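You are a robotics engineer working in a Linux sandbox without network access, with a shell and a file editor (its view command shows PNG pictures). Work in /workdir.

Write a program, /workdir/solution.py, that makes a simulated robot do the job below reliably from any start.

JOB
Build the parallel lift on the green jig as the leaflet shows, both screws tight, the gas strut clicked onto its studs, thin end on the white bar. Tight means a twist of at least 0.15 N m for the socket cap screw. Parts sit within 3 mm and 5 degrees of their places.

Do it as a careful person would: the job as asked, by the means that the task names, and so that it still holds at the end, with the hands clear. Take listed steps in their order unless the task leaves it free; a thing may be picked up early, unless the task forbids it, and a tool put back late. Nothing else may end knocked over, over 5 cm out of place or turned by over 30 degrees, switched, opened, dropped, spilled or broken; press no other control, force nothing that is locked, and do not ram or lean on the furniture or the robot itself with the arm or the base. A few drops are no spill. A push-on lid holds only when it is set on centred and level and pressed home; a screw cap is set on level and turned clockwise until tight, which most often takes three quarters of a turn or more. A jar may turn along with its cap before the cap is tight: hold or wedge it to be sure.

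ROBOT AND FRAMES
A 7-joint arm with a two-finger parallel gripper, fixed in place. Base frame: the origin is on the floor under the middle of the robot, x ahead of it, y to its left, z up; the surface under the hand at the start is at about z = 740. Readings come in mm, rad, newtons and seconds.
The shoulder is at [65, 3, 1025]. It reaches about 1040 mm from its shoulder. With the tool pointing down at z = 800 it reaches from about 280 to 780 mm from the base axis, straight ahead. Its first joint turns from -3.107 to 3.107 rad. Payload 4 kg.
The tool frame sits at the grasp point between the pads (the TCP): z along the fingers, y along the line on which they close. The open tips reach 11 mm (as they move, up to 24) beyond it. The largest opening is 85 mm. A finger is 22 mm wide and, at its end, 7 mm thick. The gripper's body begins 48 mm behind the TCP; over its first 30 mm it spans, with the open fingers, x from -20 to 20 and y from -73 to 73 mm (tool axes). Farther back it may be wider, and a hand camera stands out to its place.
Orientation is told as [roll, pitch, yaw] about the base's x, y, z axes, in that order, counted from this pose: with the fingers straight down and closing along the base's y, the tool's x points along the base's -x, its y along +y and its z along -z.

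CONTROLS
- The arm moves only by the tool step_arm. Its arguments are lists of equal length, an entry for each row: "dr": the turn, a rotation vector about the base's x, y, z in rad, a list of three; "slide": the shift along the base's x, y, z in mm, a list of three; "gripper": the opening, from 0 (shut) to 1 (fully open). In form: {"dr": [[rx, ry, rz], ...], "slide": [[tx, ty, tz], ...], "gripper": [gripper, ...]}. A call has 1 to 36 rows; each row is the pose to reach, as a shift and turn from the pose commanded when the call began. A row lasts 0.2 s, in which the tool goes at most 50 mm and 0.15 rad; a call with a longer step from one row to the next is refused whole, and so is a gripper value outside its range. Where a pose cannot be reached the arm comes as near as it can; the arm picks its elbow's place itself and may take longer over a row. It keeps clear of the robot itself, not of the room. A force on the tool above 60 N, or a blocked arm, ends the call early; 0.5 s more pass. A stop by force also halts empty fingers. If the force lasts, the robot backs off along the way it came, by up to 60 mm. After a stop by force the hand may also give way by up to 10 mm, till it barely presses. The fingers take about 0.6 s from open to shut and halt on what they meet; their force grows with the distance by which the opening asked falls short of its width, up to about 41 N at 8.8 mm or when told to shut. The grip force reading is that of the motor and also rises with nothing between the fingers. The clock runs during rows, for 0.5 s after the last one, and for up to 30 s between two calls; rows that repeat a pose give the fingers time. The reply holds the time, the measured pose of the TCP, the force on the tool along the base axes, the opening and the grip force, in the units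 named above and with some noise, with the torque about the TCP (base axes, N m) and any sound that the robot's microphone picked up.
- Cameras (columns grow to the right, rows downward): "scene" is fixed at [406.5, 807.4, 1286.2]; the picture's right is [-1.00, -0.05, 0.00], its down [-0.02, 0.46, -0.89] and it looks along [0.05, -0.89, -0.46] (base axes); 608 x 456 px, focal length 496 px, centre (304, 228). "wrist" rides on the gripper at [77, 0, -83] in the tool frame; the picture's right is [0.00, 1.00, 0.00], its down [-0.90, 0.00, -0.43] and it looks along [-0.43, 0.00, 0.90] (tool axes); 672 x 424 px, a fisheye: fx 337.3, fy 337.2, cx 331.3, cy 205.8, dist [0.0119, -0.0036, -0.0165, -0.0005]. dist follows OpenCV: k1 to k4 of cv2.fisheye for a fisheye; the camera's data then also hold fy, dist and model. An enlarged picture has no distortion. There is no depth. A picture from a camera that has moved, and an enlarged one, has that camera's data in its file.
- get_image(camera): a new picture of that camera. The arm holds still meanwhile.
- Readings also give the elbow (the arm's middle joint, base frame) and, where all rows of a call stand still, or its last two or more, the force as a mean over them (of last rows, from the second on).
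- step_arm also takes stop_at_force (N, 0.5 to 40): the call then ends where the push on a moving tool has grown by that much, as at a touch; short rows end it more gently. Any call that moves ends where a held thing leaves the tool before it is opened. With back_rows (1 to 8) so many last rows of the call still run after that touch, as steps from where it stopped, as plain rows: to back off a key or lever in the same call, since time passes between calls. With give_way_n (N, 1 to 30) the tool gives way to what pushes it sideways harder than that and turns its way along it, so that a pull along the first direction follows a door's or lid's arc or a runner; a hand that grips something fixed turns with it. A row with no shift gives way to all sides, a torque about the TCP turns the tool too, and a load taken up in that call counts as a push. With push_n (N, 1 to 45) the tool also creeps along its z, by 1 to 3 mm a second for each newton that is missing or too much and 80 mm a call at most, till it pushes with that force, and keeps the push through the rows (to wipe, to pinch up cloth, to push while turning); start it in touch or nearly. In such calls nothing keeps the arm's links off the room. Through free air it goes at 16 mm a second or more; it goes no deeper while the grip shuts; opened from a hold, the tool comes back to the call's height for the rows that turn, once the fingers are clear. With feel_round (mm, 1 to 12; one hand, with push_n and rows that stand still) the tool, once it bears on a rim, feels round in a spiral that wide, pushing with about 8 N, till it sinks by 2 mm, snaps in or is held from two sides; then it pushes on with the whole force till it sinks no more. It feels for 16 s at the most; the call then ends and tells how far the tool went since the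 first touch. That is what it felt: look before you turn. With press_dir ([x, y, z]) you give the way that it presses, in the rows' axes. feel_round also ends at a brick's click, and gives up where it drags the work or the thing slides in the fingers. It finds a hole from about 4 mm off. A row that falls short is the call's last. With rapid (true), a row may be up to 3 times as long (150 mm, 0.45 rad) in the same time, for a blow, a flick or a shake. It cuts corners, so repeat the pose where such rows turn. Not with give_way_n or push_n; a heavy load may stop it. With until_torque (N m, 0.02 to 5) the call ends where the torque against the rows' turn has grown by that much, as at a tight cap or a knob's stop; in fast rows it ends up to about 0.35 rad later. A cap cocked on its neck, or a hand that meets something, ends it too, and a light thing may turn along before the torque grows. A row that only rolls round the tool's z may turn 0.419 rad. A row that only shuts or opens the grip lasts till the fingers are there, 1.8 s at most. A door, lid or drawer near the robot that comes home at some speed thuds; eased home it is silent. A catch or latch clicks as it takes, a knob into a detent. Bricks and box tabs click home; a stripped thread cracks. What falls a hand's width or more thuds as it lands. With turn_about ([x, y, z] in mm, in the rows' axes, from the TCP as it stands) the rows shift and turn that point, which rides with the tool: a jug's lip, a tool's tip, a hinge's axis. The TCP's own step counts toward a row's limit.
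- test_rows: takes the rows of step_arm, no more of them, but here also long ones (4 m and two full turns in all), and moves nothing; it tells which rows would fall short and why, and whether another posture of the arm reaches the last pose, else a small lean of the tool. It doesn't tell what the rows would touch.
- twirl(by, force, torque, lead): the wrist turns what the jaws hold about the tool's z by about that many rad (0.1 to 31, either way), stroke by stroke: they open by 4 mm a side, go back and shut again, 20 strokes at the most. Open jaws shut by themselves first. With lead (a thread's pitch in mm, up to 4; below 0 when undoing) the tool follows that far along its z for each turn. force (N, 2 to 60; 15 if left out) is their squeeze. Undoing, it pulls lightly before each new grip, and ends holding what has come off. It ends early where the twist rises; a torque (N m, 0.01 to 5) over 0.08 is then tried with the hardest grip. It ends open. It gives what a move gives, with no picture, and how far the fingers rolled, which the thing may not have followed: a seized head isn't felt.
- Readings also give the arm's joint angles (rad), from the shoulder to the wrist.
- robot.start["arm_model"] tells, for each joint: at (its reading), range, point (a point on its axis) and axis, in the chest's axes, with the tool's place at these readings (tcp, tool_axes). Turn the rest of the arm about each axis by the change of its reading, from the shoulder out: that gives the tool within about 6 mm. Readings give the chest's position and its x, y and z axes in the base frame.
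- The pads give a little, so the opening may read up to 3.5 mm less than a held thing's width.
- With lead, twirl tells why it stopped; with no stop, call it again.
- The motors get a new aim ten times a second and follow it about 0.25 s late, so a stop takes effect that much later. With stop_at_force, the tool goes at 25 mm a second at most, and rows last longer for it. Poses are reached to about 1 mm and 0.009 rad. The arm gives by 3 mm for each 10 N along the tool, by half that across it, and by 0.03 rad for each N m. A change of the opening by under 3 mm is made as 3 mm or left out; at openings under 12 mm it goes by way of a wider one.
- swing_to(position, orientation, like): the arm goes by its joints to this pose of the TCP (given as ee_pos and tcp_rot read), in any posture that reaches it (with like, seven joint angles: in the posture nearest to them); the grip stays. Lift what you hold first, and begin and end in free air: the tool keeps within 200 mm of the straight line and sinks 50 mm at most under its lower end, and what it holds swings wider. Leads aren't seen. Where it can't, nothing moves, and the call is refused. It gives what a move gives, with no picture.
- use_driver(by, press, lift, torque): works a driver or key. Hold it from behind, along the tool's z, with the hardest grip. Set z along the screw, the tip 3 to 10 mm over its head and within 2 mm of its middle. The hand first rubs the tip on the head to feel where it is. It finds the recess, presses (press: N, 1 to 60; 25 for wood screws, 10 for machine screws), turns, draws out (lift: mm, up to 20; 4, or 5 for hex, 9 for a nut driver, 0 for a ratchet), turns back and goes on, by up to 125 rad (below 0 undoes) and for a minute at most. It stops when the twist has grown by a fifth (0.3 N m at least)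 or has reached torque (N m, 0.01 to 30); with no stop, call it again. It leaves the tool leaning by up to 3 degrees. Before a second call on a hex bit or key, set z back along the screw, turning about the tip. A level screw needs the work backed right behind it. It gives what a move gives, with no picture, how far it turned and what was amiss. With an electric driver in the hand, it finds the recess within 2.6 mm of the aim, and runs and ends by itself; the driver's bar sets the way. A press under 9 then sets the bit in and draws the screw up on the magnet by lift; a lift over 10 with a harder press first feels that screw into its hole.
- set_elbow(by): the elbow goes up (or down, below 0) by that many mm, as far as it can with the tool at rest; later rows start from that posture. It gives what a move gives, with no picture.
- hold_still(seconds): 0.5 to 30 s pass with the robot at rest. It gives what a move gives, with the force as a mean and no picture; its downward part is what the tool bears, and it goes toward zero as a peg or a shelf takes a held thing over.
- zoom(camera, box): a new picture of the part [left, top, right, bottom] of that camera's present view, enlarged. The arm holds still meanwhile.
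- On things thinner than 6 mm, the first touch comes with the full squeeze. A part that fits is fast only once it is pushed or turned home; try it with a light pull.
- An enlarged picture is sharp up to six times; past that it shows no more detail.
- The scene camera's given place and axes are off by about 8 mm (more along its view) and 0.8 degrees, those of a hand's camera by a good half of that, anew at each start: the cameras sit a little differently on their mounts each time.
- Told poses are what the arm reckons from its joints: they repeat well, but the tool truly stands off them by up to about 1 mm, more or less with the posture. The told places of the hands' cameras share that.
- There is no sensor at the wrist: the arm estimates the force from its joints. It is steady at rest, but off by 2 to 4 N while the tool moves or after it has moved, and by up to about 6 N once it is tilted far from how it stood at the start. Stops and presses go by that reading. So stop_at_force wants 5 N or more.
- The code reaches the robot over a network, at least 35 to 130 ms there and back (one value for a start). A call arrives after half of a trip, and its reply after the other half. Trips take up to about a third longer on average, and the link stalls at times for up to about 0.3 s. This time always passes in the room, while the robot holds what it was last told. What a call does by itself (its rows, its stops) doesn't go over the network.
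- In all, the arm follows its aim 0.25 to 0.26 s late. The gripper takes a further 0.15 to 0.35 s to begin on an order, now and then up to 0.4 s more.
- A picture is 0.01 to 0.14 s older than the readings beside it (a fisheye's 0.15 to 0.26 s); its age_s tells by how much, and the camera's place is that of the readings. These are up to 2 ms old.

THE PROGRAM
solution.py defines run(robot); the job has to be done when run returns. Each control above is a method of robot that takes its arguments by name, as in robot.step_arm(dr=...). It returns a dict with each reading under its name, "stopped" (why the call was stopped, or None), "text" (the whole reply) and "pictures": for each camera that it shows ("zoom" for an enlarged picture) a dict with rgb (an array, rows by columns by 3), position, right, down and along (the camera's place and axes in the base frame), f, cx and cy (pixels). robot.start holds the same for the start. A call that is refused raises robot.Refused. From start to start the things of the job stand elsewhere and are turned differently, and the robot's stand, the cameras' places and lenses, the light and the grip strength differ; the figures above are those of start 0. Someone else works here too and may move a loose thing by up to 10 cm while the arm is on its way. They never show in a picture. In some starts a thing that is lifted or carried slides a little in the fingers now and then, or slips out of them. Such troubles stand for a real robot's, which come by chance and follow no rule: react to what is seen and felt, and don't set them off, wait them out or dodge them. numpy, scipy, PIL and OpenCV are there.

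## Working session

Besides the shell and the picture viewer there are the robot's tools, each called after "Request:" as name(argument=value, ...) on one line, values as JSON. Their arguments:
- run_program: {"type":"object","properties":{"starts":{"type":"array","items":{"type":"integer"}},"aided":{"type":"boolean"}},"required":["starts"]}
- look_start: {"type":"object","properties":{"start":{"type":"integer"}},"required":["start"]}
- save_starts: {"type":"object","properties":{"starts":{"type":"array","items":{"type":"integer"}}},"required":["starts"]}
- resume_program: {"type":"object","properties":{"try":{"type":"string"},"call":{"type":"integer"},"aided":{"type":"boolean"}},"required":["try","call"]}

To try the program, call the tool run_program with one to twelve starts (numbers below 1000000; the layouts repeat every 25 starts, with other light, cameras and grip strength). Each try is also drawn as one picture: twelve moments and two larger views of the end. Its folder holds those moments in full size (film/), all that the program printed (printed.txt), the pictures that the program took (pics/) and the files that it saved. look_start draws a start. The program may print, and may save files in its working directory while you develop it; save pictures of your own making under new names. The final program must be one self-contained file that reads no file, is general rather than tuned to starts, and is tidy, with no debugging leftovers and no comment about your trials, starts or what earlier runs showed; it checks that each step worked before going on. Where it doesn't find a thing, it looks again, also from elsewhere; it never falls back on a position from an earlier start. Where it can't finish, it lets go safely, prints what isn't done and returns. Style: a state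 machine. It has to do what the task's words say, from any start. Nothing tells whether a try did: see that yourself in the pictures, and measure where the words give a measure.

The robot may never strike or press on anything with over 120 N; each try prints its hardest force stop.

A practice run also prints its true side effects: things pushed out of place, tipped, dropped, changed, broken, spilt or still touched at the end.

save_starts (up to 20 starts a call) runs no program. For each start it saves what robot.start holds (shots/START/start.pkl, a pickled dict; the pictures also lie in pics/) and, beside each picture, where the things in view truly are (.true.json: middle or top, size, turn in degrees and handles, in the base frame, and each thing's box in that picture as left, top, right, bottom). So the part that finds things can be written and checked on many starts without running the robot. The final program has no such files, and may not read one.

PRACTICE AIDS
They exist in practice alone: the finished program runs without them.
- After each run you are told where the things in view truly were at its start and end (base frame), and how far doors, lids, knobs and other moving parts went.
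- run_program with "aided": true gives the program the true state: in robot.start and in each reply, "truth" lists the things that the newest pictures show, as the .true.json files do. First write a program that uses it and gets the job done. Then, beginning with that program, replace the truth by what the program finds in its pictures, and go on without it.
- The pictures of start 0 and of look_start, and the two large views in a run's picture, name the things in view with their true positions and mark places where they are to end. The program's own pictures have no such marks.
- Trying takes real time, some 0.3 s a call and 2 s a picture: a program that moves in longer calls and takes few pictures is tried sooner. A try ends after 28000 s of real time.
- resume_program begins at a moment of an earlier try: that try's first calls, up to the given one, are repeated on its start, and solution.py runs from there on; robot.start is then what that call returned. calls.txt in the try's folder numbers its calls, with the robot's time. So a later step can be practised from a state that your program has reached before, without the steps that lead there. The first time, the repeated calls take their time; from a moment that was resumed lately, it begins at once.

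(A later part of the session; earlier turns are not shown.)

```bash
cd /workdir && cat src/a_geometry.py src/b_shapes.py src/c_hand.py
```

```text
"""Builds the parallel lift on the green jig, as the leaflet shows it.

Lengths are in mm, angles in rad, forces in N; poses are 4 x 4 matrices in the base frame.
"""
import contextlib
import functools
import itertools
import re

import cv2
import numpy as np
from scipy import ndimage
from scipy.optimize import least_squares
from scipy.spatial.transform import Rotation

# ---------------------------------------------------------------------------------------
# Geometry
# ---------------------------------------------------------------------------------------

EX, EY, EZ = np.eye(3)
TOOL_DOWN = np.diag([-1.0, 1.0, -1.0])


class Trouble(Exception):
    """A step did not work; it may be tried again."""


def wrap(angle):
    return (angle + np.pi) % (2 * np.pi) - np.pi


def unit(v):
    return v / np.maximum(np.linalg.norm(v, axis=-1, keepdims=True), 1e-12)


def rot(vector):
    return cv2.Rodrigues(np.asarray(vector, float))[0]


def rotvec(matrix):
    return Rotation.from_matrix(matrix).as_rotvec()


def level(angle):
    return np.array([np.cos(angle), np.sin(angle), 0.0])


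def bearing(v):
    return np.arctan2(v[1], v[0])


def angle_from_up(direction):
    return np.arccos(np.clip(direction[2], -1, 1))


def pose(place=(0, 0, 0), axes=None):
    result = np.eye(4)
    result[:3, 3] = place
    if axes is not None:
        result[:3, :3] = axes
    return result


def flat_pose(x, y, z, yaw=0.0):
    return pose((x, y, z), rot(EZ * yaw))


def inverse(t):
    return pose(-t[:3, :3].T @ t[:3, 3], t[:3, :3].T)


def apply(t, points):
    return np.asarray(points, float) @ t[:3, :3].T + t[:3, 3]


def shifted(t, by):
    return pose(t[:3, 3] + by, t[:3, :3])


def raised(t, by):
    return shifted(t, EZ * by)


def tool_axes(heading, pitch=0.0, roll=0.0):
    """The camera's side faces the heading; with pitch > 0 the fingers point that way too."""
    return rot(EZ * heading) @ rot(EX * roll) @ rot(-EY * pitch) @ np.diag([1.0, -1.0, -1.0])


def heading_and_lean(axes):
    """Splits tool axes into a heading and a lean, the latter as a level rotation vector."""
    hinge = np.cross(-EZ, axes[:, 2])
    lean = unit(hinge) * np.arctan2(np.linalg.norm(hinge), -axes[2, 2])
    return bearing(rot(-lean) @ axes[:, 0]), lean


def rounded_box(length, width, radius, spacing=1.0):
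    """The outline of a box with round corners, anticlockwise, in even steps."""
    corners = []
    for k, (sx, sy) in enumerate(((1, 1), (-1, 1), (-1, -1), (1, -1))):
        arc = (k + np.linspace(0, 1, 13)) * np.pi / 2
        corners.append(np.c_[sx * (length / 2 - radius) + radius * np.cos(arc),
                             sy * (width / 2 - radius) + radius * np.sin(arc)])
    loop = np.vstack(corners + [corners[0][:1]])
    run = np.r_[0, np.cumsum(np.linalg.norm(np.diff(loop, axis=0), axis=1) + 1e-9)]
    at = np.linspace(0, run[-1], max(12, int(run[-1] / spacing)), endpoint=False)
    return np.c_[np.interp(at, run, loop[:, 0]), np.interp(at, run, loop[:, 1])]


def box_corners(xs, ys, zs):
    return np.array(list(itertools.product(xs, ys, zs)), float)


def segment(start, end, spacing):
    return np.linspace(start, end, int(np.linalg.norm(np.subtract(end, start)) / spacing) + 2)


def angle_between(a, b):
    """The angle by which two poses are turned against each other."""
    return np.arccos(np.clip((np.trace(a[:3, :3].T @ b[:3, :3]) - 1) / 2, -1, 1))


# ---------------------------------------------------------------------------------------
# Shapes: one description serves for seeing things and for keeping clear of them
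# ---------------------------------------------------------------------------------------

class Block:
    """A prism with round corners along the z of its frame."""

    def __init__(self, colour, length, width, low, high, radius=0.5, frame=np.eye(4)):
        self.colour, self.radius = colour, radius
        self.frame = frame @ pose((0, 0, (low + high) / 2))
        self.half = np.array([length, width, high - low]) / 2
        self.spacing = np.clip(max(length, width, high - low) / 60, 0.7, 8.0)
        self.rim = np.pad(rounded_box(length, width, radius, self.spacing), ((0, 0), (0, 1)))
        ends = EZ * self.half[2]
        self.corners = apply(self.frame, np.vstack([self.rim + ends, self.rim - ends]))
        self.shell = apply(self.frame, np.vstack([self.rim[::3] + z for z in segment(-ends, ends, 12)]))
        self.to_local = inverse(self.frame)

    def distance(self, points):
        """Signed distance of points, given in the shape's frame, from the surface."""
        q = np.abs(apply(self.to_local, points)) - self.half
        x, y = q[..., 0] + self.radius, q[..., 1] + self.radius
        side = (np.hypot(np.maximum(x, 0), np.maximum(y, 0))
                + np.minimum(np.maximum(x, y), 0) - self.radius)
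        return (np.hypot(np.maximum(side, 0), np.maximum(q[..., 2], 0))
                + np.minimum(np.maximum(side, q[..., 2]), 0))

    def silhouette(self, eye):
        """Points of the outline as seen from the eye, each with the outline's direction."""
        eye = apply(self.to_local, eye)
        along = unit(np.roll(self.rim, -1, 0) - np.roll(self.rim, 1, 0))
        facing = np.sum(np.cross(along, EZ) * (eye - self.rim), axis=1) > 0
        points, tangents = [], []
        for end in (1, -1):
            end_seen = end * eye[2] > self.half[2]
            edge = facing != end_seen
            points.append(self.rim[edge] + EZ * end * self.half[2])
            tangents.append(along[edge] * (end if end_seen else -end))
        heights = np.arange(self.spacing / 2 - self.half[2], self.half[2], self.spacing)
        for k in np.flatnonzero(facing != np.roll(facing, -1)):
            points.append((self.rim[k] + self.rim[(k + 1) % len(facing)]) / 2
                          + np.outer(heights, EZ))
            tangents.append(np.tile(EZ if facing[k] else -EZ, (len(heights), 1)))
        return apply(self.frame, np.vstack(points)), np.vstack(tangents) @ self.frame[:3, :3].T


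def peg(colour, diameter, low, high, x=0.0, y=0.0):
    return Block(colour, diameter, diameter, low, high, diameter / 2, pose((x, y, 0)))


def rod(colour, diameter, start, end, z):
    return Block(colour, diameter, diameter, start, end, diameter / 2,
                 pose((0, 0, z), rot(EY * np.pi / 2)))


class Ring:
    """A circle on a face that looks along the shape's z; the rim of a hole, unless solid."""

    def __init__(self, x, y, z, radius, solid=False):
        self.centre, self.solid = np.array([x, y, z], float), solid
        angles = np.linspace(0, 2 * np.pi, 40, endpoint=False)
        outward = np.c_[np.cos(angles), np.sin(angles), np.zeros(40)]
        self.points, self.tangents = self.centre + radius * outward, np.cross(EZ, outward)


class Shape:
    """A kind of thing, with the poses in which it can rest on a level surface.

    After a fall it may also lie upset: turned about its x by one of some angles. Its yaw has to
    be sought only within plus or minus spin. A fit with less than least_sharpness has missed it.
    """

    def __init__(self, name, blocks, rings=(), rests=(np.eye(4),), upsets=(), spin=np.pi,
                 round_about_z=False, least_sharpness=0.28):
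        self.name, self.blocks, self.rings = name, blocks, rings
        self.spin, self.round_about_z = spin, round_about_z
        self.least_sharpness = least_sharpness
        self.corners = np.vstack([b.corners for b in blocks] + [r.points for r in rings])
        self.centre = (self.corners.min(axis=0) + self.corners.max(axis=0)) / 2
        self.half = np.ptp(self.corners, axis=0) / 2
        self.radius = np.linalg.norm(self.corners - self.centre, axis=1).max()
        self.fair_rests, self.upsets = len(rests), upsets
        self.rests = [*rests, *map(self.rolled, upsets)]

    def rolled(self, angle):
        """The pose in which it touches a level surface when turned about its x."""
        axes = rot(EX * angle)
        return pose(-EZ * (self.corners @ axes[2]).min(), axes)

    def yaws(self, rest):
        if self.round_about_z and abs(rest[2, 2]) > 0.9:
            return np.zeros(1)
        count = int(min(2 * self.radius, 100) * self.spin / np.pi)
        return np.linspace(-self.spin, self.spin, count, endpoint=False)


class Thing:
    """A shape at a pose."""

    def __init__(self, shape, at, score=1.0):
        self.shape, self.pose, self.score = shape, at, score
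        self.sharpness = self.share = 0.0

    @property
    def crisp(self):
        """Whether the fit that gave this pose found the edges."""
        return self.sharpness > self.shape.least_sharpness * (1 if self.upright else 0.55)

    @property
    def confirmed(self):
        """Whether it found the colours too."""
        return self.crisp and self.score > 0.2

    @property
    def merit(self):
        return self.score + self.sharpness

    @property
    def posture(self):
        """The number of the shape's rest that is nearest to how the thing lies."""
        ups = np.array([rest[2, :3] for rest in self.shape.rests])
        if self.shape.round_about_z:
            return int(np.abs(np.arccos(ups[:, 2]) - angle_from_up(self.pose[:3, 2])).argmin())
        return int((ups @ self.pose[2, :3]).argmax())

    @property
    def rest(self):
        return self.shape.rests[self.posture]

    @property
    def upset(self):
        return self.posture >= self.shape.fair_rests

    @property
    def rest_height(self):
        return self.pose[2, 3] - self.rest[2, 3]

    @property
    def slope(self):
        """The turn, as a rotation vector, by which the thing is off a level rest."""
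        if self.shape.round_about_z:
            axis, resting = self.pose[:3, 2], angle_from_up(self.rest[:3, 2])
        else:
            axis, resting = self.pose[:3, :3] @ self.rest[2, :3], 0.0
        return np.cross(EZ, level(bearing(axis))) * (angle_from_up(axis) - resting)

    @property
    def askew(self):
        return self.upset or np.linalg.norm(self.slope) > 0.01

    @property
    def centre(self):
        return apply(self.pose, self.shape.centre)

    @property
    def corners(self):
        return apply(self.pose, self.shape.corners)

    @property
    def shell(self):
        return apply(self.pose, np.vstack([block.shell for block in self.shape.blocks]))

    @property
    def upright(self):
        return self.pose[2, 2] > 0.9

    def distance(self, points):
        local = apply(inverse(self.pose), points)
        return np.min([block.distance(local) for block in self.shape.blocks], axis=0)

    def gap(self, points, radii, most):
        """The least gap between the thing and some balls, if it is under most."""
        outside = np.abs(apply(inverse(self.pose), points) - self.shape.centre) - self.shape.half
        near = outside.max(axis=1) - radii < most
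        return min(most, (self.distance(points[near]) - radii[near]).min()) if near.any() else most


def lying(radius, height, droop):
    """A round part on its side: it rests on its rim at a height, and its foot points along x."""
    axes = rot(-EY * (np.pi / 2 - droop))
    return pose(EZ * radius * np.cos(droop) - axes @ (EZ * height), axes)


TABLE_HEIGHT = 740.0
JIG_TOP, LINK_TOP, POST_TOP, BALL_TOP = 8.0, 20.0, 45.5, 59.2
LINKS = np.array([[38.0, 124.3], [-38.0, -124.3]])
HOLE_OFFSET = np.array([45.0, 0.0])
DOWEL_HOLES = np.array([link + side * HOLE_OFFSET for link in LINKS for side in (1, -1)])
BALL_POST = np.array([23.5, 82.0])
BAR_HOLE, BAR_STUD, STRUT_SOCKET = 130.0, 76.3, 77.0

JIG = Shape("jig", [Block("green", 222, 317, 0, JIG_TOP, 10)]
            + [Block("black", 128, 42, JIG_TOP, LINK_TOP, 14, pose((*at, 0))) for at in LINKS]
            + [Block("black", 22, 46, JIG_TOP, 14, 5, pose((*(BALL_POST + [0, 10]), 0))),
               peg(None, 13, 14, 47, *BALL_POST), peg(None, 10, 47, BALL_TOP, *BALL_POST)]
            + [peg(None, 18.2, LINK_TOP, POST_TOP, *at) for at in LINKS]
            + [peg("black", 12, JIG_TOP, 12, *(side * np.array(at)))
               for at in ((96.5, 59.3), (96.5, -144.3)) for side in (1, -1)],
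            [Ring(*at, LINK_TOP - 1.4, 5.1) for at in DOWEL_HOLES]
            + [Ring(*at, POST_TOP - 0.7, 4.0) for at in LINKS])
DOWEL = Shape("dowel", [peg("steel", 10, 1, 49)],
              [Ring(0, 0, 50, 3.9, solid=True), Ring(0, 0, 49, 5, solid=True)],
              (np.eye(4), lying(5, 25, 0)), round_about_z=True, least_sharpness=0.23)
BUSH = Shape("bush", [peg("brass", 16, 0, 20), peg("brass", 22.8, 20, 25)], [Ring(0, 0, 24.7, 5.2)],
             (np.eye(4), lying(11.4, 20, 0.168)), [np.pi], round_about_z=True)
SCREW = Shape("screw", [peg("steel", 7.6, 0.5, 20), peg("steel", 12.9, 20, 27.7)], (),
              (lying(6.5, 20, 0.15), np.eye(4)), [np.pi], round_about_z=True, least_sharpness=0.22)
ANY_SIDE = (np.pi / 2, -np.pi / 2, np.pi)
BAR_RINGS = [Ring(side * BAR_HOLE, 0, 19.5, 8.2) for side in (1, -1)]
PLAIN_BAR = Shape("plain bar", [Block("grey", 288, 28, 0, 20, 14)], BAR_RINGS,
                  upsets=[np.pi / 2], spin=np.pi / 2)
WHITE_BAR = Shape("white bar", [Block("white", 288, 28, 0, 20, 14),
                                peg(None, 10, 20, 39.2, BAR_STUD)], BAR_RINGS, upsets=ANY_SIDE)
PLATE = Shape("plate", [Block("black", 128, 42, 0, 8, 14)],
              [Ring(45, 0, 7.7, 5.2), Ring(-45, 0, 7.7, 5.2), Ring(0, 0, 7.7, 4.4)],
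              spin=np.pi / 2)
STRUT = Shape("strut", [peg("black", 17.6, 0.5, 15.3, side * STRUT_SOCKET) for side in (1, -1)]
              + [rod("neutral", 16, -68, 12.5, 8.5), rod("neutral", 5.5, 12.5, 68, 8.5)],
              upsets=ANY_SIDE, least_sharpness=0.19)
DOWEL_BOARD = Shape("dowel board", [Block("blue", 200, 110, 0, 14, 9)], spin=np.pi / 2)
PLATE_REST = Shape("plate rest", [Block("blue", 190, 100, 0, 4, 9)]
                   + [Block(None, 8, 96, 4, 16, 1, pose((x, 0, 0))) for x in (30, -30)],
                   spin=np.pi / 2)
KEY_BOARD = Shape("key board", [Block("blue", 200, 70, 0, 24, 9)], spin=np.pi / 2)
KEY = Shape("key", [Block("orange", 90, 16, 90, 106, 6), peg(None, 7, 4, 90)], spin=np.pi / 2)
OBSTACLE = Shape("obstacle", [peg(None, 70, 0, 40)])
LEAFLET_SLOPE = pose(axes=rot(-EY * 1.10)) @ pose((148.5, 0, 0))
LEAFLET = Shape("leaflet", [Block("white", 297, 420, -2, 0, frame=LEAFLET_SLOPE),
                            Block("bulk", 290, 414, -25, -2, frame=LEAFLET_SLOPE),
                            Block("bulk", 170, 420, 0, 2, frame=pose((108, 0, 0)))],
                spin=0.8)
# ---------------------------------------------------------------------------------------
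# The arm and its hand
# ---------------------------------------------------------------------------------------

UPPER_ARM, FOREARM, WRIST_TO_TCP = 420.8, 314.3, 309.5
JOINT_GIVE = np.array([0.5e-6] * 4 + [2e-6] * 3)
FULL_OPENING = 85.0
SETTLING_ROWS = 4
HARDEST_PUSH = 53
CAMERA_MOUNT = pose((77, 0, -83), np.array([[0, -0.903, -0.43], [1, 0, 0], [0, -0.43, 0.903]]))


def tip_reach(opening):
    """How far the finger tips stand beyond the TCP."""
    return float(np.interp(opening, [0, 10, 20, 30, 40, 50, 60, 85],
                           [24.1, 24.4, 24.2, 23.7, 22.7, 21.1, 18.9, 11.1]))


def finger_parts(opening):
    """The corners of convex pieces that make up the fingers, in the tool's frame."""
    tip, inner = tip_reach(opening), opening / 2
    knuckle = np.interp(opening, [0, 85], [62, 69]), np.interp(opening, [0, 85], [-63, -84])
    pieces = (([(inner, tip), (inner + 7.5, tip), (inner + 14.5, tip - 37), (inner, tip - 38)], 11),
              ([(inner + 2, tip - 38), (inner + 15, tip - 37), (inner + 32, tip - 47), knuckle,
                (30, -85)], 13.5),
              ([(inner + 1, tip - 41), (inner + 14, tip - 41), (20, -80), (7, -80)], 20))
    return [np.array([(x, side * y, z) for y, z in outline for x in (-half, half)])
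            for outline, half in pieces for side in (1, -1)]


@functools.lru_cache(maxsize=None)
def gripper_balls(opening):
    """Centres and radii of balls that cover the fingers, the hand, its camera and the wrist."""
    skin = []
    for part, spacing in zip(finger_parts(opening), (4, 4, 8, 8, 9, 9)):
        front, back = part[::2], part[1::2]
        rim = np.vstack([segment(a, b, spacing)[:-1] for a, b in zip(front, np.roll(front, 1, 0))])
        skin += [rim + shift for shift in segment(np.zeros(3), back[0] - front[0], spacing)]
    bulk = ([(x, y, -64, 17) for x in (-6, 6) for y in (-18, 0, 18)]
            + [(0, 0, -z, 46) for z in (108, 135)] + [(0, 0, -z, 54) for z in range(170, 380, 35)]
            + [(x, y, z, 19) for x in (70, 94) for y in (-9, 9) for z in (-88, -110)]
            + [(-48, 0, z, 19) for z in (-90, -115)] + [(55, y, -160, 36) for y in (-22, 22)])
    balls = np.vstack([np.pad(np.vstack(skin), ((0, 0), (0, 1))), bulk])
    return balls[:, :3], balls[:, 3]


def fisheye_pixels(camera, lens, points):
    """Where points lie in the wrist camera's whole picture."""
    p = apply(inverse(camera), points)
    off_axis = np.arctan2(np.linalg.norm(p[:, :2], axis=1), p[:, 2])
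    return [lens["cx"], lens["cy"]] + lens["f"] * off_axis[:, None] * unit(p[:, :2])


class Hand:
    """Moves the tool and keeps its latest readings."""

    def __init__(self, robot):
        self.robot = robot
        self.model = robot.start["arm_model"]
        self.chest = np.array(robot.start["chest position"], float)
        first_joint = self.model["point"][0]
        self.shoulder = self.chest + [first_joint[0], first_joint[1], 0.0]
        self.asked_opening = FULL_OPENING
        self.sounds = []
        self.pressed_to = None
        self.note(robot.start)

    def note(self, reply):
        self.reply = reply
        axes = Rotation.from_euler("xyz", reply["tcp_rot"]).as_matrix() @ TOOL_DOWN
        self.pose = pose(reply["ee_pos"], axes)
        self.force = np.array(reply["wrist_force"], float)
        self.joints = np.array(reply["joint angles"], float)
        self.opening = reply["width"]
        if reply.get("heard"):
            self.sounds.append(str(reply["heard"]))
        return reply

    @property
    def place(self):
        return self.pose[:3, 3]

    def azimuth(self, place):
        return bearing(place - self.shoulder)

    def round_shoulder(self, radius, azimuth, height):
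        return self.shoulder * [1, 1, 0] + radius * level(azimuth) + EZ * height

    def posture(self, tool):
        """Joint angles for a pose with the elbow upright, and the reach that is left."""
        d = tool[:3, 3] - WRIST_TO_TCP * tool[:3, 2] - self.shoulder
        span = np.linalg.norm(d)
        cosine = (span ** 2 - UPPER_ARM ** 2 - FOREARM ** 2) / (2 * UPPER_ARM * FOREARM)
        elbow = np.arccos(np.clip(cosine, -1, 1))
        lift = np.arctan2(np.hypot(d[0], d[1]), d[2]) - np.arctan2(
            FOREARM * np.sin(elbow), UPPER_ARM + FOREARM * np.cos(elbow))
        m = (rot(EZ * bearing(d)) @ rot(EY * (lift + elbow))).T @ tool[:3, :3] * [-1, -1, 1]
        wrist = [-np.arctan2(m[1, 2], m[0, 2]), np.arccos(np.clip(m[2, 2], -1, 1)),
                 -np.arctan2(m[2, 1], -m[2, 0])]
        if abs(wrist[0]) > 2.0:
            wrist = [wrap(wrist[0] + np.pi), -wrist[1], wrap(wrist[2] + np.pi)]
        return np.array([bearing(d), lift, 0.0, elbow, *wrist]), UPPER_ARM + FOREARM - span

    def strain(self, tool):
        """How awkward a pose is for the arm: 0 at ease, infinite out of reach."""
        q, spare = self.posture(tool)
        if spare < 2.5 or q[3] > 2.48 or abs(q[5]) > 1.95 or abs(q[6]) > 2.85 or q[1] < -0.1:
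            return np.inf
        return (max(0, 1 - spare / 35) ** 2 * 2 + max(0, 0.45 - q[5]) * 2
                + max(0, abs(q[6]) - 2.2) * 1.5 + max(0, q[3] - 2.15) * 4
                + max(0, 0.1 - q[1]) * 5 + 0.12 * abs(q[6]))

    def balls(self, tool, opening):
        """Balls that cover the hand and the forearm at a pose."""
        centres, radii = gripper_balls(round(opening))
        q = self.posture(tool)[0]
        elbow = self.shoulder + UPPER_ARM * (level(q[0]) * np.sin(q[1]) + EZ * np.cos(q[1]))
        forearm = np.linspace(apply(tool, -EZ * WRIST_TO_TCP), elbow, 8)
        return np.vstack([apply(tool, centres), forearm]), np.r_[radii, [60] * 8]

    def compliance(self):
        """How far the TCP gives for each newton on it, as a 3 x 3 matrix."""
        moved, points, axes = np.eye(4), [], []
        for at, point, axis, angle in zip(self.model["at"], self.model["point"],
                                          self.model["axis"], self.joints):
            points.append(apply(moved, point))
            axes.append(moved[:3, :3] @ axis)
            turn = rot(np.array(axis) * (angle - at))
            moved = moved @ pose(point - turn @ point, turn)
        jacobian = np.cross(axes, apply(moved, self.model["tcp"]) - np.array(points)).T
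        along = self.pose[:3, 2]
        return jacobian * JOINT_GIVE @ jacobian.T + 0.15 * (np.eye(3) + np.outer(along, along))

    def rows(self, slides, turns=None, **options):
        turns = np.zeros((len(slides), 3)) if turns is None else turns
        return self.note(self.robot.step_arm(
            dr=np.asarray(turns, float).tolist(), slide=np.asarray(slides, float).tolist(),
            gripper=[float(self.asked_opening / FULL_OPENING)] * len(slides), **options))

    def polar(self, tool):
        """A pose as radius, azimuth, height, twist and lean, the last two from the arm's plane."""
        azimuth = self.azimuth(tool[:3, 3])
        heading, lean = heading_and_lean(rot(-EZ * azimuth) @ tool[:3, :3])
        wrist = self.joints[6] if tool is self.pose else self.posture(tool)[0][6]
        return np.array([np.linalg.norm((tool[:3, 3] - self.shoulder)[:2]), azimuth, tool[2, 3],
                         wrist + wrap(heading - wrist), lean[0], lean[1]])

    def way(self, start, end, stride=45.0):
        """Poses from start to end round the shoulder, a row's step apart."""
        first = self.polar(start)
        change = self.polar(end) - first
        length = np.linalg.norm(change[:3] * [1, first[0] + max(change[0], 0), 1])
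        turn = abs(change[1] + change[3]) + np.linalg.norm(change[4:]) + abs(change[1]) / 2
        count = int(max(length / stride, turn / 0.135)) + 1
        poses = []
        for radius, azimuth, height, twist, *lean in first + np.outer(np.arange(1, count + 1) / count, change):
            poses.append(pose(self.round_shoulder(radius, azimuth, height),
                              rot(EZ * azimuth) @ rot([*lean, 0]) @ tool_axes(twist)))
        return poses

    def route(self, *stations, stride=45.0):
        return [step for start, end in zip((self.pose,) + stations, stations)
                for step in self.way(start, end, stride)]

    def follow(self, poses, **options):
        """Runs through poses; tells whether it did so without a stop."""
        for first in range(0, len(poses), 36 - SETTLING_ROWS):
            chunk = poses[first:first + 36 - SETTLING_ROWS]
            chunk = chunk + chunk[-1:] * SETTLING_ROWS
            turns = [rotvec(t[:3, :3] @ self.pose[:3, :3].T) for t in chunk]
            if self.rows([t[:3, 3] - self.place for t in chunk], turns, **options)["stopped"]:
                return False
            if not self.is_at(chunk[-1], 6.0):
                return False
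        return True

    def is_at(self, tool, within):
        return (np.linalg.norm(tool[:3, 3] - self.place) < within
                and angle_between(tool, self.pose) < within / 100)

    def go(self, *stations, stride=45.0):
        """Moves through free air by way of the given poses."""
        if not self.follow(self.route(*stations, stride=stride)):
            raise Trouble("the arm did not get where it was sent (%s)" % self.reply["stopped"])

    def feel(self, tool, force=8.0):
        """Moves slowly to a pose; tells whether it got there without touching anything."""
        return self.follow(self.way(self.pose, tool, 4.0), stop_at_force=force)

    def settle(self, tool, within=0.45, tries=4):
        """Works off the small error that is left after a move."""
        for _ in range(tries):
            error = tool[:3, 3] - self.place
            turn = rotvec(tool[:3, :3] @ self.pose[:3, :3].T)
            if max(np.hypot(*error[:2]), abs(error[2]) / 2, 70 * np.linalg.norm(turn)) < within:
                break
            self.rows([0.75 * error] * SETTLING_ROWS, [0.75 * turn] * SETTLING_ROWS)

    def lift(self, by):
        count = int(abs(by) / 20) + 1
        self.rows([EZ * by * (k + 1) / count for k in range(count)])

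    def grip(self, opening):
        self.asked_opening = opening
        self.rows(np.zeros((2, 3)))

    def raise_elbow(self):
        if abs(self.joints[2]) > 0.3:
            self.note(self.robot.set_elbow(by=200))

    def swing(self, tool):
        """Goes by the joints to a pose, into the posture with the elbow upright."""
        angles = Rotation.from_matrix(tool[:3, :3] @ TOOL_DOWN).as_euler("xyz")
        self.note(self.robot.swing_to(position=tool[:3, 3].tolist(), orientation=angles.tolist(),
                                      like=self.posture(tool)[0].tolist()))

    def press(self, xy, floor, limit, step=2.5, until=None, steady=False):
        """Pushes straight down over xy till the TCP is at the floor or the force at its limit.

        The arm's give would take the tool aside, so the aim is set off against it; a steady
        push also steers back to the spot of the first touch. The push is taken off again.
        """
        give = self.compliance()[:, 2]
        rest, aim, spot, steer = self.force[2], self.place.copy(), None, np.zeros(2)
        for _ in range(60):
            sag = max(0.0, self.place[2] - aim[2])
            sag += step / 2 if sag > 1.5 else 0.0
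            drop = min(step, max(0.8, self.place[2] - floor + 0.4))
            new = np.r_[xy + steer - give[:2] / give[2] * sag, aim[2] - drop]
            stopped = self.rows([new - aim])["stopped"]
            aim = self.place.copy() if stopped else new
            force = self.force[2] - rest
            if (stopped or force > limit or self.force[2] > HARDEST_PUSH or self.place[2] < floor
                    or (until and until(force))):
                break
            if steady and force > 8:
                spot = self.place[:2] if spot is None else spot
                drift = self.place[:2] - spot
                steer = np.clip(steer - (drift - np.clip(drift, -0.3, 0.3)), -4, 4)
        self.pressed_to = self.place[2]
        self.rows([np.r_[xy, self.place[2]] - aim])

    def feel_round(self, push):
        """Seeks the hole under the held part, and pushes it in."""
        self.rows(np.zeros((2, 3)), push_n=push, feel_round=4, press_dir=[0, 0, -1])
        self.pressed_to = self.place[2]
        self.rows([EZ * push / 2])
```

```bash
cd /workdir && cat src/d_vision.py
```

```text
# ---------------------------------------------------------------------------------------
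# Seeing
# ---------------------------------------------------------------------------------------

# Each colour as ranges of (lightness, warmth, greenness), counted from the table's own.
COLOURS = {"table": ((-9, 9), (-0.16, 0.2), (-0.09, 0.09)),
           "brass": ((-9, 9), (0.22, 9), (0.07, 9)),
           "orange": ((-9, 9), (0.55, 9), (-9, 0.1)),
           "blue": ((-9, 9), (-9, -0.8), (-9, 9)),
           "green": ((-0.9, 9), (-0.8, -0.2), (0.07, 9)),
           "neutral": ((-9, 9), (-0.8, -0.16), (-9, 0.06)),
           "steel": ((-0.5, 9), (-0.8, -0.16), (-9, 0.06)),
           "white": ((0.15, 9), (-0.8, -0.16), (-9, 0.06)),
           "grey": ((-0.6, 0.2), (-0.8, -0.16), (-9, 0.07)),
           "black": ((-9, -0.6), (-0.8, 0.1), (-9, 0.09))}
SHADED = {"white": "neutral", "grey": "neutral"}
COLOUR_BLUR = (0.16, 0.1, 0.04)
EDGE_WEIGHTS = np.array([1.0, 1.5, 2.0])
WORK_AREA = (660, 0), np.array([450, 750])
PERCHES = (0, 8, 16, 24, 32, 40, 48, 56)
SIGHT_STEPS = np.array([1, 2.5, 5, 8, 12, 17, 23, 30, 38, 48, 60, 75, 90, 110])[:, None, None]


def colour_features(rgb):
    r, g, b = cv2.split(np.log(cv2.GaussianBlur(rgb.astype(np.float32), (0, 0), 0.7) + 6))
    return cv2.merge([(r + g + b) / 3, r - b, g - (r + b) / 2])


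def colour_of(block, at):
    """Steel is told from the table by its hue alone, from the black parts by its lightness too."""
    return "neutral" if block.colour == "steel" and at[2, 3] < TABLE_HEIGHT + 6.5 else block.colour


def table_colour(pictures):
    """The table is the warmest of the large surfaces in view."""
    pixels = np.vstack([colour_features(p["rgb"])[::6, ::6].reshape(-1, 3) for p in pictures])
    counts, bins = np.histogram(pixels[:, 1], np.arange(-0.5, 1.5, 0.02))
    counts = ndimage.gaussian_filter1d(counts.astype(float), 1.5)
    peaks = (counts == ndimage.maximum_filter1d(counts, 9)) & (counts > 0.15 * counts.max())
    warmth = bins[np.flatnonzero(peaks)[-1]] + 0.01
    return np.median(pixels[np.abs(pixels[:, 1] - warmth) < 0.06], axis=0)


class View:
    """An enlarged picture of the wrist camera."""

    def __init__(self, picture, tool, opening, table, correction=np.eye(4)):
        self.told = pose(picture["position"],
                         np.c_[picture["right"], picture["down"], picture["along"]])
        self.camera = self.told @ correction
        self.f = picture["f"]
        self.middle = np.array([picture["cx"], picture["cy"]]) - 0.5
        self.features = colour_features(picture["rgb"]) - np.float32(table)
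        self.size = np.array(self.features.shape[1::-1])
        self.tool, self.maps = tool, {}
        self.clear = 1 - self.cover([apply(tool, part) for part in finger_parts(opening)], 1.5)

    @property
    def eye(self):
        return self.camera[:3, 3]

    def project(self, points):
        p = apply(inverse(self.camera), points)
        return self.middle + self.f * p[..., :2] / np.maximum(p[..., 2:], 1.0)

    def scale(self, points):
        """Pixels to the millimetre at these points."""
        return self.f / np.maximum(apply(inverse(self.camera), points)[..., 2], 1.0)

    def cover(self, clouds, margin):
        """A mask of the convex hulls of point clouds, grown by a margin in mm."""
        mask = np.zeros(self.size[::-1], np.uint8)
        for cloud in clouds:
            cloud = cloud[self.scale(cloud) < self.f / 20]
            if len(cloud) > 2:
                hull = cv2.convexHull(np.int32(np.clip(self.project(cloud), -9000, 9000)))
                cv2.fillConvexPoly(mask, hull, 1)
                grown = int(2 * margin * np.median(self.scale(cloud))) + 1
                cv2.polylines(mask, [hull], True, 1, min(grown, 200))
        return mask.astype(np.float32)

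    def colour(self, name):
        """How well each pixel suits a colour, from 0 to 1."""
        if name not in self.maps:
            suits = np.ones(self.size[::-1], np.float32)
            for x, (low, high), blur in zip(cv2.split(self.features), COLOURS[name], COLOUR_BLUR):
                suits *= np.clip(np.minimum(x - low, high - x) / (2 * blur) + 0.5, 0, 1)
            self.maps = dict([*self.maps.items()][-2:] + [(name, suits)])
        return self.maps[name]

    def shows(self, points, border=4):
        uv = self.project(points).reshape(-1, 2)
        inside = np.all((uv > border) & (uv < self.size - 1 - border), axis=1)
        return inside & (sample(self.clear, uv[:, None])[:, 0] > 0.99)

    def flatten(self, image, corner, size, step, height):
        """The image as it falls on a level plane, with columns along x and rows along y."""
        intrinsic = np.array([[self.f, 0, self.middle[0]], [0, self.f, self.middle[1]], [0, 0, 1]])
        plane = self.camera[:3, :3].T @ np.c_[EX * step, EY * step, np.r_[corner, height] - self.eye]
        blur = 0.4 * step * self.f / abs(self.eye[2] - height)
        flat = cv2.warpPerspective(cv2.GaussianBlur(image, (0, 0), blur), intrinsic @ plane,
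                                   tuple(size), flags=cv2.INTER_LINEAR | cv2.WARP_INVERSE_MAP)
        columns, rows = np.ogrid[:size[0], :size[1]]
        return flat * (plane[2, 0] * columns + plane[2, 1] * rows + plane[2, 2] > 0).T


def sample(image, uv):
    uv = np.float32(uv)
    return cv2.remap(image, uv[..., 0], uv[..., 1], cv2.INTER_LINEAR,
                     borderMode=cv2.BORDER_REPLICATE)


class Outline:
    """The edges of a thing that a view should show."""

    def __init__(self, thing, view, others=()):
        eye = apply(inverse(thing.pose), view.eye)
        pieces = [(*block.silhouette(eye), SHADED.get(block.colour, colour_of(block, thing.pose)) or "")
                  for block in thing.shape.blocks if block.colour != "bulk"]
        pieces += [(ring.points, ring.tangents, "" if ring.solid else "hole")
                   for ring in thing.shape.rings if eye[2] > ring.centre[2]]
        points = apply(thing.pose, np.vstack([piece[0] for piece in pieces]))
        tangents = np.vstack([piece[1] for piece in pieces]) @ thing.pose[:3, :3].T
        colours = np.concatenate([[piece[2]] * len(piece[0]) for piece in pieces])
        sight = points + SIGHT_STEPS * unit(view.eye - points)
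        exposed = np.ones(len(points), bool)
        if thing.shape.blocks:
            exposed = thing.distance(sight).min(axis=0) > -0.8
        seen = exposed & view.shows(points)
        for other in others:
            if (other is not thing and np.linalg.norm(other.centre - thing.centre)
                    < other.shape.radius + thing.shape.radius + 60):
                seen &= other.distance(sight).min(axis=0) > -0.5
        self.view, self.share = view, seen.sum() / max(exposed.sum(), 1)
        self.points, self.colours = points[seen], colours[seen]
        self.uv, self.scale = view.project(self.points), view.scale(self.points)
        run = unit(view.project(self.points + 0.1 * tangents[seen]) - self.uv)
        self.outward = np.c_[-run[:, 1], run[:, 0]]

    def across(self, offsets):
        """Pixels at offsets in mm from each edge point, outward."""
        return self.uv[:, None] + np.multiply.outer(self.scale, offsets)[..., None] * self.outward[:, None]

    def own_colour(self, offsets):
        result = np.zeros((len(self.points), len(offsets)))
        for name in set(self.colours) & set(COLOURS):
            of = self.colours == name
            result[of] = sample(self.view.colour(name), self.across(offsets)[of])
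        return result

    def strength(self, offsets, blur):
        """How much the picture looks like this edge at each offset, from 0 to 1."""
        sigma = max(blur, 0.9 / self.scale.mean()) / (offsets[1] - offsets[0])

        def step(profile):
            return ndimage.gaussian_filter1d(profile, sigma, axis=1, order=1) * sigma * 2.5

        change = step(sample(self.view.features, self.across(offsets)))
        size = np.linalg.norm(change * EDGE_WEIGHTS, axis=2)
        hole = self.colours == "hole"
        size[hole] *= np.where(change[hole, :, 0] > 0, 1.0, 0.3)
        coloured = np.isin(self.colours, list(COLOURS))[:, None]
        return (np.where(coloured, 0.5, 1.0) * size / (size + 0.3)
                + 0.5 * np.clip(-step(self.own_colour(offsets)), 0, 1))

    def response(self, centre, freedom):
        """How far each edge point moves outward for a step along each freedom."""
        moves = freedom[:, None, 3:] + np.cross(freedom[:, None, :3], self.points - centre)
        shift = (self.view.project(self.points + 0.1 * moves) - self.uv) / 0.1
        return (np.sum(shift * self.outward, axis=2) / self.scale).T


def freedoms(thing, shifts=(EX, EY), turns=(EZ,)):
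    """Ways in which a thing may be off, each scaled to move it by about a millimetre."""
    if thing.shape.round_about_z:
        turns = [axis for axis in turns if abs(unit(axis) @ thing.pose[:3, 2]) < 0.9]
    return np.array([np.r_[0, 0, 0, shift] for shift in shifts]
                    + [np.r_[axis / thing.shape.radius, 0, 0, 0] for axis in turns])


def nudged(thing, twist):
    turn = rot(twist[:3])
    return pose(thing.centre + twist[3:] - turn @ thing.centre, turn) @ thing.pose


def fit(thing, views, reach, freedom=None, others=()):
    """Moves a thing by up to about reach till its edges lie on those in the views."""
    thing = Thing(thing.shape, thing.pose, 0.0)
    freedom = freedoms(thing) if freedom is None else freedom
    dice = np.random.default_rng(0)
    for span in [s for s in (reach, reach / 2.5, reach / 6) if s > 0.9] + [0.8, 0.5]:
        outlines = [o for o in (Outline(thing, v, others) for v in views) if len(o.points) > 5]
        if not outlines:
            return thing
        offsets = np.linspace(-2 * span - 0.6, 2 * span + 0.6, 101)
        strength = np.vstack([o.strength(offsets, span / 7) for o in outlines])
        response = np.vstack([o.response(thing.centre, freedom) for o in outlines])
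        rows, best = np.arange(len(strength))[:, None], np.zeros(len(freedom))
        for spread, count in ((1.0, 1200), (0.35, 300), (0.12, 200), (0.04, 100), (0.015, 100)):
            trials = best + dice.uniform(-1, 1, (count, len(best))) * span * spread
            trials[0] = best
            at = np.clip((response @ trials.T - offsets[0]) / (offsets[1] - offsets[0]), 0, 99.99)
            index = at.astype(int)
            value = strength[rows, index] + (at - index) * np.diff(strength)[rows, index]
            merit = value.mean(axis=0) - 0.004 * np.sum((trials / span) ** 2, axis=1)
            best = trials[merit.argmax()]
        thing.pose = nudged(thing, best @ freedom)
    thing.sharpness = merit.max()
    thing.score, thing.share = agreement(thing, views, others)
    return thing


def agreement(thing, views, others=()):
    """How well the colours on both sides of a thing's outline suit it, and how much is seen."""
    votes, share = [np.zeros(8)], 0.0
    for view in views:
        outline = Outline(thing, view, others)
        coloured = np.isin(outline.colours, list(COLOURS))
        if coloured.any():
            depth = max(1.0, 1.8 / outline.scale.mean(), thing.shape.radius / 60)
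            sides = outline.own_colour(depth * np.array([-1.6, -1.0, 1.0, 1.6]))[coloured]
            votes.append(np.clip(sides[:, :2].max(axis=1) - sides[:, 2:].min(axis=1), 0, 1))
        share = max(share, outline.share)
    return np.concatenate(votes).mean(), share


def chart(views, colour, corner, size, step, height, known=()):
    """A level map of a colour from all views: 1 where it is, -1 where not, 0 where unseen."""
    total, weight = np.zeros((2, size[1], size[0]), np.float32)
    x, y = np.meshgrid(*(c + step * np.arange(n, dtype=np.float32) for c, n in zip(corner, size)))
    for view in views:
        hiding = [np.c_[c[:, :2], np.maximum(c[:, 2], height)] for thing in known
                  for c in (apply(thing.pose, b.corners) for b in thing.shape.blocks)
                  if c[:, 2].max() > height - 2]
        hiding += [thing.corners for thing in known if thing.shape is STRUT and height > thing.centre[2] + 8]
        clear = view.clear * (1 - view.cover(hiding, 1.0))
        steep = 1 / (1 + ((x - view.eye[0]) ** 2 + (y - view.eye[1]) ** 2)
                     / (view.eye[2] - height) ** 2) ** 3
        total += steep * view.flatten(clear * (2 * view.colour(colour) - 1), corner, size, step, height)
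        weight += steep * view.flatten(clear, corner, size, step, height)
    return total / (weight + 0.02)


def stencils(shape, at, step, height):
    """For each colour of a shape, weights that reward it inside and punish it around."""
    half = int((shape.radius + 12) / step) + 2
    centre = apply(at, shape.centre)
    names = sorted({colour_of(block, at) for block in shape.blocks} & set(COLOURS))
    painted = np.zeros((2 * half + 1,) * 2, np.uint8)
    for block in shape.blocks:
        corners = apply(at, block.corners)
        corners = corners[corners[:, 2] < height + 45]
        if colour_of(block, at) in names:
            hull = cv2.convexHull(np.int32(((corners - centre)[:, :2] / step + half) * 16))
            cv2.fillConvexPoly(painted, hull, 1 + names.index(colour_of(block, at)), shift=4)
    result = {}
    for k, name in enumerate(names):
        inside = painted == k + 1
        gap = ndimage.distance_transform_edt(painted == 0 if name == "neutral" else ~inside)
        around = (gap > 0) & (ndimage.distance_transform_edt(~inside) <= 4)
        result[name] = np.float32(inside / inside.sum() - around / around.sum()) / 2 / len(names)
    return result


def table_outline(views, jig):
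    """The convex outline of the table on which the jig stands, as far as it is seen."""
    corner, size, step = np.array([100, -1000]), (300, 500), 4
    bare = chart(views, "table", corner, size, step, TABLE_HEIGHT) > 0.3
    bare = ndimage.binary_opening(bare, iterations=1)
    under_jig = np.zeros(bare.shape, np.uint8)
    cv2.fillConvexPoly(under_jig, cv2.convexHull(np.int32((jig.corners[:, :2] - corner) / step)), 1)
    patches, _ = ndimage.label(bare | ndimage.binary_dilation(under_jig, iterations=6))
    rows, columns = np.nonzero(bare & (patches == patches[under_jig > 0][0]))
    return cv2.convexHull(np.float32(corner + step * np.c_[columns, rows]))[:, 0]


def candidates(shape, rest, floor, views, centre, extent, count, known, table=None):
    """The best matches for a shape in one resting pose, on a map round a centre."""
    base = raised(rest, floor)
    tops = [apply(base, b.corners)[:, 2] for b in shape.blocks if b.colour]
    height = max(tops[0].max() - 3, floor + 4) if shape is not LEAFLET else floor + 4
    step = np.clip(shape.radius / 22, 1.2, 4.0)
    corner = np.asarray(centre[:2]) - extent
    size = np.int32(2 * np.asarray(extent) / step * np.ones(2))
    charts, best, best_yaw = {}, np.full(size[::-1], -1.0, np.float32), np.zeros(size[::-1])
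    on_table = np.full(size[::-1], table is None, np.float32)
    if table is not None:
        cv2.fillConvexPoly(on_table, np.int32(np.round((table - corner) / step)), 1)
    for yaw in shape.yaws(rest):
        score = 0
        for name, weights in stencils(shape, flat_pose(0, 0, 0, yaw) @ base, step, height).items():
            if name not in charts:
                charts[name] = np.minimum(chart(views, name, corner, size, step, height, known),
                                          2 * on_table - 1)
            score = score + cv2.filter2D(charts[name], -1, weights, borderType=cv2.BORDER_CONSTANT)
        best_yaw[score > best] = yaw
        best = np.maximum(best, score)
    peaks = np.argwhere((best == ndimage.maximum_filter(best, 9)) & (best > 0.2))
    found = []
    for row, column in sorted(peaks, key=lambda p: -best[p[0], p[1]])[:count]:
        thing = Thing(shape, flat_pose(0, 0, 0, best_yaw[row, column]) @ base, best[row, column])
        thing.pose = shifted(thing.pose, np.r_[corner + step * np.array([column, row])
                                               - thing.centre[:2], 0])
        found.append(thing)
    return found


def reversed_thing(thing):
    return Thing(thing.shape, nudged(thing, np.r_[EZ * np.pi, 0, 0, 0]))


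def best_views(thing, views, count=2):
    """The views that show most of a thing, and most steeply."""
    def merit(view):
        return view.shows(thing.corners).mean() * (1 + unit(view.eye - thing.centre)[2])
    return [view for view in sorted(views, key=merit, reverse=True)[:count] if merit(view) > 0.3]


def mark_at(ring, at, views, reach, others):
    """Where the middle of a ring of a thing at a known pose really lies, or None."""
    mark = Thing(Shape("mark", [], [ring]), at)
    mark = fit(mark, views, reach, freedoms(mark, turns=()), others)
    return mark.centre if mark.share > 0.6 and mark.sharpness > 0.3 else None


def sight_jig(jig, view):
    """The pixels at which a view shows the jig's holes."""
    jig = fit(jig, [view], 22, freedoms(jig, turns=()))
    jig = fit(jig, [view], 10, freedoms(jig, (EX, EY, EZ)))
    marks = [(ring, mark_at(ring, jig.pose, [view], 1.5, [jig])) for ring in JIG.rings]
    return [(view, ring.centre, view.project(at)) for ring, at in marks
            if at is not None and jig.score > 0.5]


def calibrate(jig, sightings, height_doubt):
    """Finds how the camera really sits on its mount, and the jig's exact pose with it."""
    views = list({id(s[0]): s[0] for s in sightings}.values())

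    def unpack(x):
        return pose(x[:3], rot(x[3:6] / 1000)), nudged(jig, np.r_[0, 0, x[6] / 1000, x[7:10]])

    def misfit(x):
        correction, at = unpack(x)
        errors = [x[:3] / 6, x[3:6] / 10, [x[9] / height_doubt], x[10:] / 0.4]
        for view, point, pixel in sightings:
            slip = x[10:].reshape(-1, 3)[views.index(view)]
            p = apply(inverse(view.told @ correction), apply(at, point) + slip)
            errors.append((p[:2] - (pixel - view.middle) / view.f * p[2]) / 0.15)
        return np.concatenate(errors)

    result = least_squares(misfit, np.zeros(10 + 3 * len(views)), loss="soft_l1", f_scale=2.0)
    return (*unpack(result.x), 0.15 * np.median(np.abs(result.fun[-2 * len(sightings):])))


def refine(thing, views, reach, others):
    """Fits a rough match, whichever way round suits best."""
    views = best_views(thing, views, 3)
    trials = [thing]
    if thing.shape.spin == np.pi and len(thing.shape.yaws(thing.pose)) > 1:
        trials.append(reversed_thing(thing))
    if thing.shape is LEAFLET:
        trials = [Thing(LEAFLET, thing.pose @ pose(EY * aside)) for aside in range(-120, 121, 40)]
    return max((fit(trial, views, reach, None, others) for trial in trials),
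               key=lambda t: t.sharpness * len(t.shape.blocks) + t.score)


def overlaps(thing, other):
    return (np.mean(other.distance(thing.corners * 0.6 + thing.centre * 0.4) < 0) > 0.25
            and not (other.shape is DOWEL_BOARD and thing.upright))


def distinct(things, known):
    """Drops each thing that takes the room of a known one, or of one before it in the list."""
    kept = []
    for thing in things:
        if not any(overlaps(thing, other) for other in kept + known):
            kept.append(thing)
    return kept


def find(shape, views, centre, extent, floors, known, count, table):
    """Things of a shape round a centre that are not among the known ones, the best first.

    The floors are the heights on which to seek it, a list for each of its rests.
    """
    rough = [thing for rest, heights in zip(shape.rests, floors) for floor in heights
             for thing in candidates(shape, rest, floor, views, centre, extent, count + 3, known, table)]
    fitted = [(refine(thing, views, 4 + shape.radius / 14, known), thing.score) for thing in rough]
    fitted.sort(key=lambda pair: -pair[0].merit - pair[1])
    return distinct([thing for thing, _ in fitted if thing.score > 0.3], known)


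def levelled(thing):
    return Thing(thing.shape, nudged(thing, np.r_[-thing.slope, 0, 0, 0]))


def fit_anyhow(thing, views, reach, others):
    """Fits a thing that may lie at any height and slope; if it is nearly level, it is put so."""
    for span in (reach, reach / 3):
        shape = thing.shape
        along = level(bearing(thing.pose[:3, 2 if shape.round_about_z else 0]))
        turns = [EZ, np.cross(EZ, along)]
        if not shape.round_about_z or abs(thing.pose[2, 2]) > 0.7:
            turns.append(along * max(1, shape.radius / 25))
        thing = fit(thing, views, span, freedoms(thing, (EX, EY, EZ), turns), others)
    if np.abs(levelled(thing).corners - thing.corners).max() < 1.5:
        thing.pose = levelled(thing).pose
    return thing


def is_borne(thing, things, floor):
    """Whether a thing touches the table or another thing, and is not sunk into one."""
    shell = thing.shell
    gaps = np.min([shell[:, 2] - floor] + [other.distance(shell) for other in things], axis=0)
    return gaps.min() < 4 and np.percentile(gaps, 15) > -4


def find_fallen(shape, views, floor, known, table, places):
    """Things of a shape that lie on others or lean on them, or have dropped into their places."""
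    reach, flat = 4 + shape.radius / 14, []
    for rest in shape.rests:
        rough = sorted((thing for perch in PERCHES for thing in candidates(
            shape, rest, floor + perch, views, *WORK_AREA, 4, known, table)), key=lambda t: -t.score)
        flat += sorted((refine(thing, views, reach, known) for thing in rough[:14]),
                       key=lambda t: -t.merit)[:6]
    free = [fit_anyhow(thing, best_views(thing, views, 4), reach, known)
            for thing in flat + [Thing(shape, at) for at in places]]
    return [thing for thing in flat + free if thing.confirmed and is_borne(thing, known, floor)]


def relocate(thing, views, others):
    """Fits a thing that lies about where it is thought to, in close views."""
    trials = [fit(thing, views, 7, None, others)]
    if thing.shape.round_about_z:
        floors = [[thing.rest_height]] * thing.shape.fair_rests
        trials += [near for near in find(thing.shape, views, thing.centre, 45, floors, others, 0, None)
                   if np.linalg.norm(near.centre - thing.centre) < 25]
    return max(trials, key=lambda t: t.merit)


def relocate_anyhow(thing, views, others, floor):
    """Fits a thing that may have fallen, unless it looks as good lying flat on the table."""
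    shape, trials = thing.shape, [thing]
    if shape.round_about_z:
        trials += [near for rest in shape.rests for near in candidates(
            shape, rest, thing.corners[:, 2].min(), views, thing.centre, 30, 1, others)]
    elif shape.upsets:
        trials += [Thing(shape, nudged(thing, np.r_[thing.pose[:3, 0] * roll, 0, 0, 0]))
                   for roll in (0.8, -0.8, *ANY_SIDE)]
    free = max((fit_anyhow(trial, views, 7, others) for trial in trials),
               key=lambda t: t.sharpness * 3 + t.score - 0.04 * t.upset)
    flat = levelled(free)
    flat.pose = raised(flat.pose, floor - flat.rest_height)
    flat = fit(flat, views, 2, None, others)
    return flat if flat.sharpness > 0.88 * free.sharpness else free


def slide_in_hand(thing, view):
    """How far a held thing has slid down between the pads, where the view shows that clearly."""
    slides = np.arange(-1.5, 14.0)
    sharpness = np.array([fit(Thing(thing.shape, raised(thing.pose, -slide)), [view], 1.0,
                              freedoms(thing, (EX, EY, EZ / 2), ())).sharpness for slide in slides])
    clear = sharpness.max() > max(sharpness[slides < 2].max() + 0.025, thing.shape.least_sharpness)
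    return slides[sharpness.argmax()] if clear else 0.0
```

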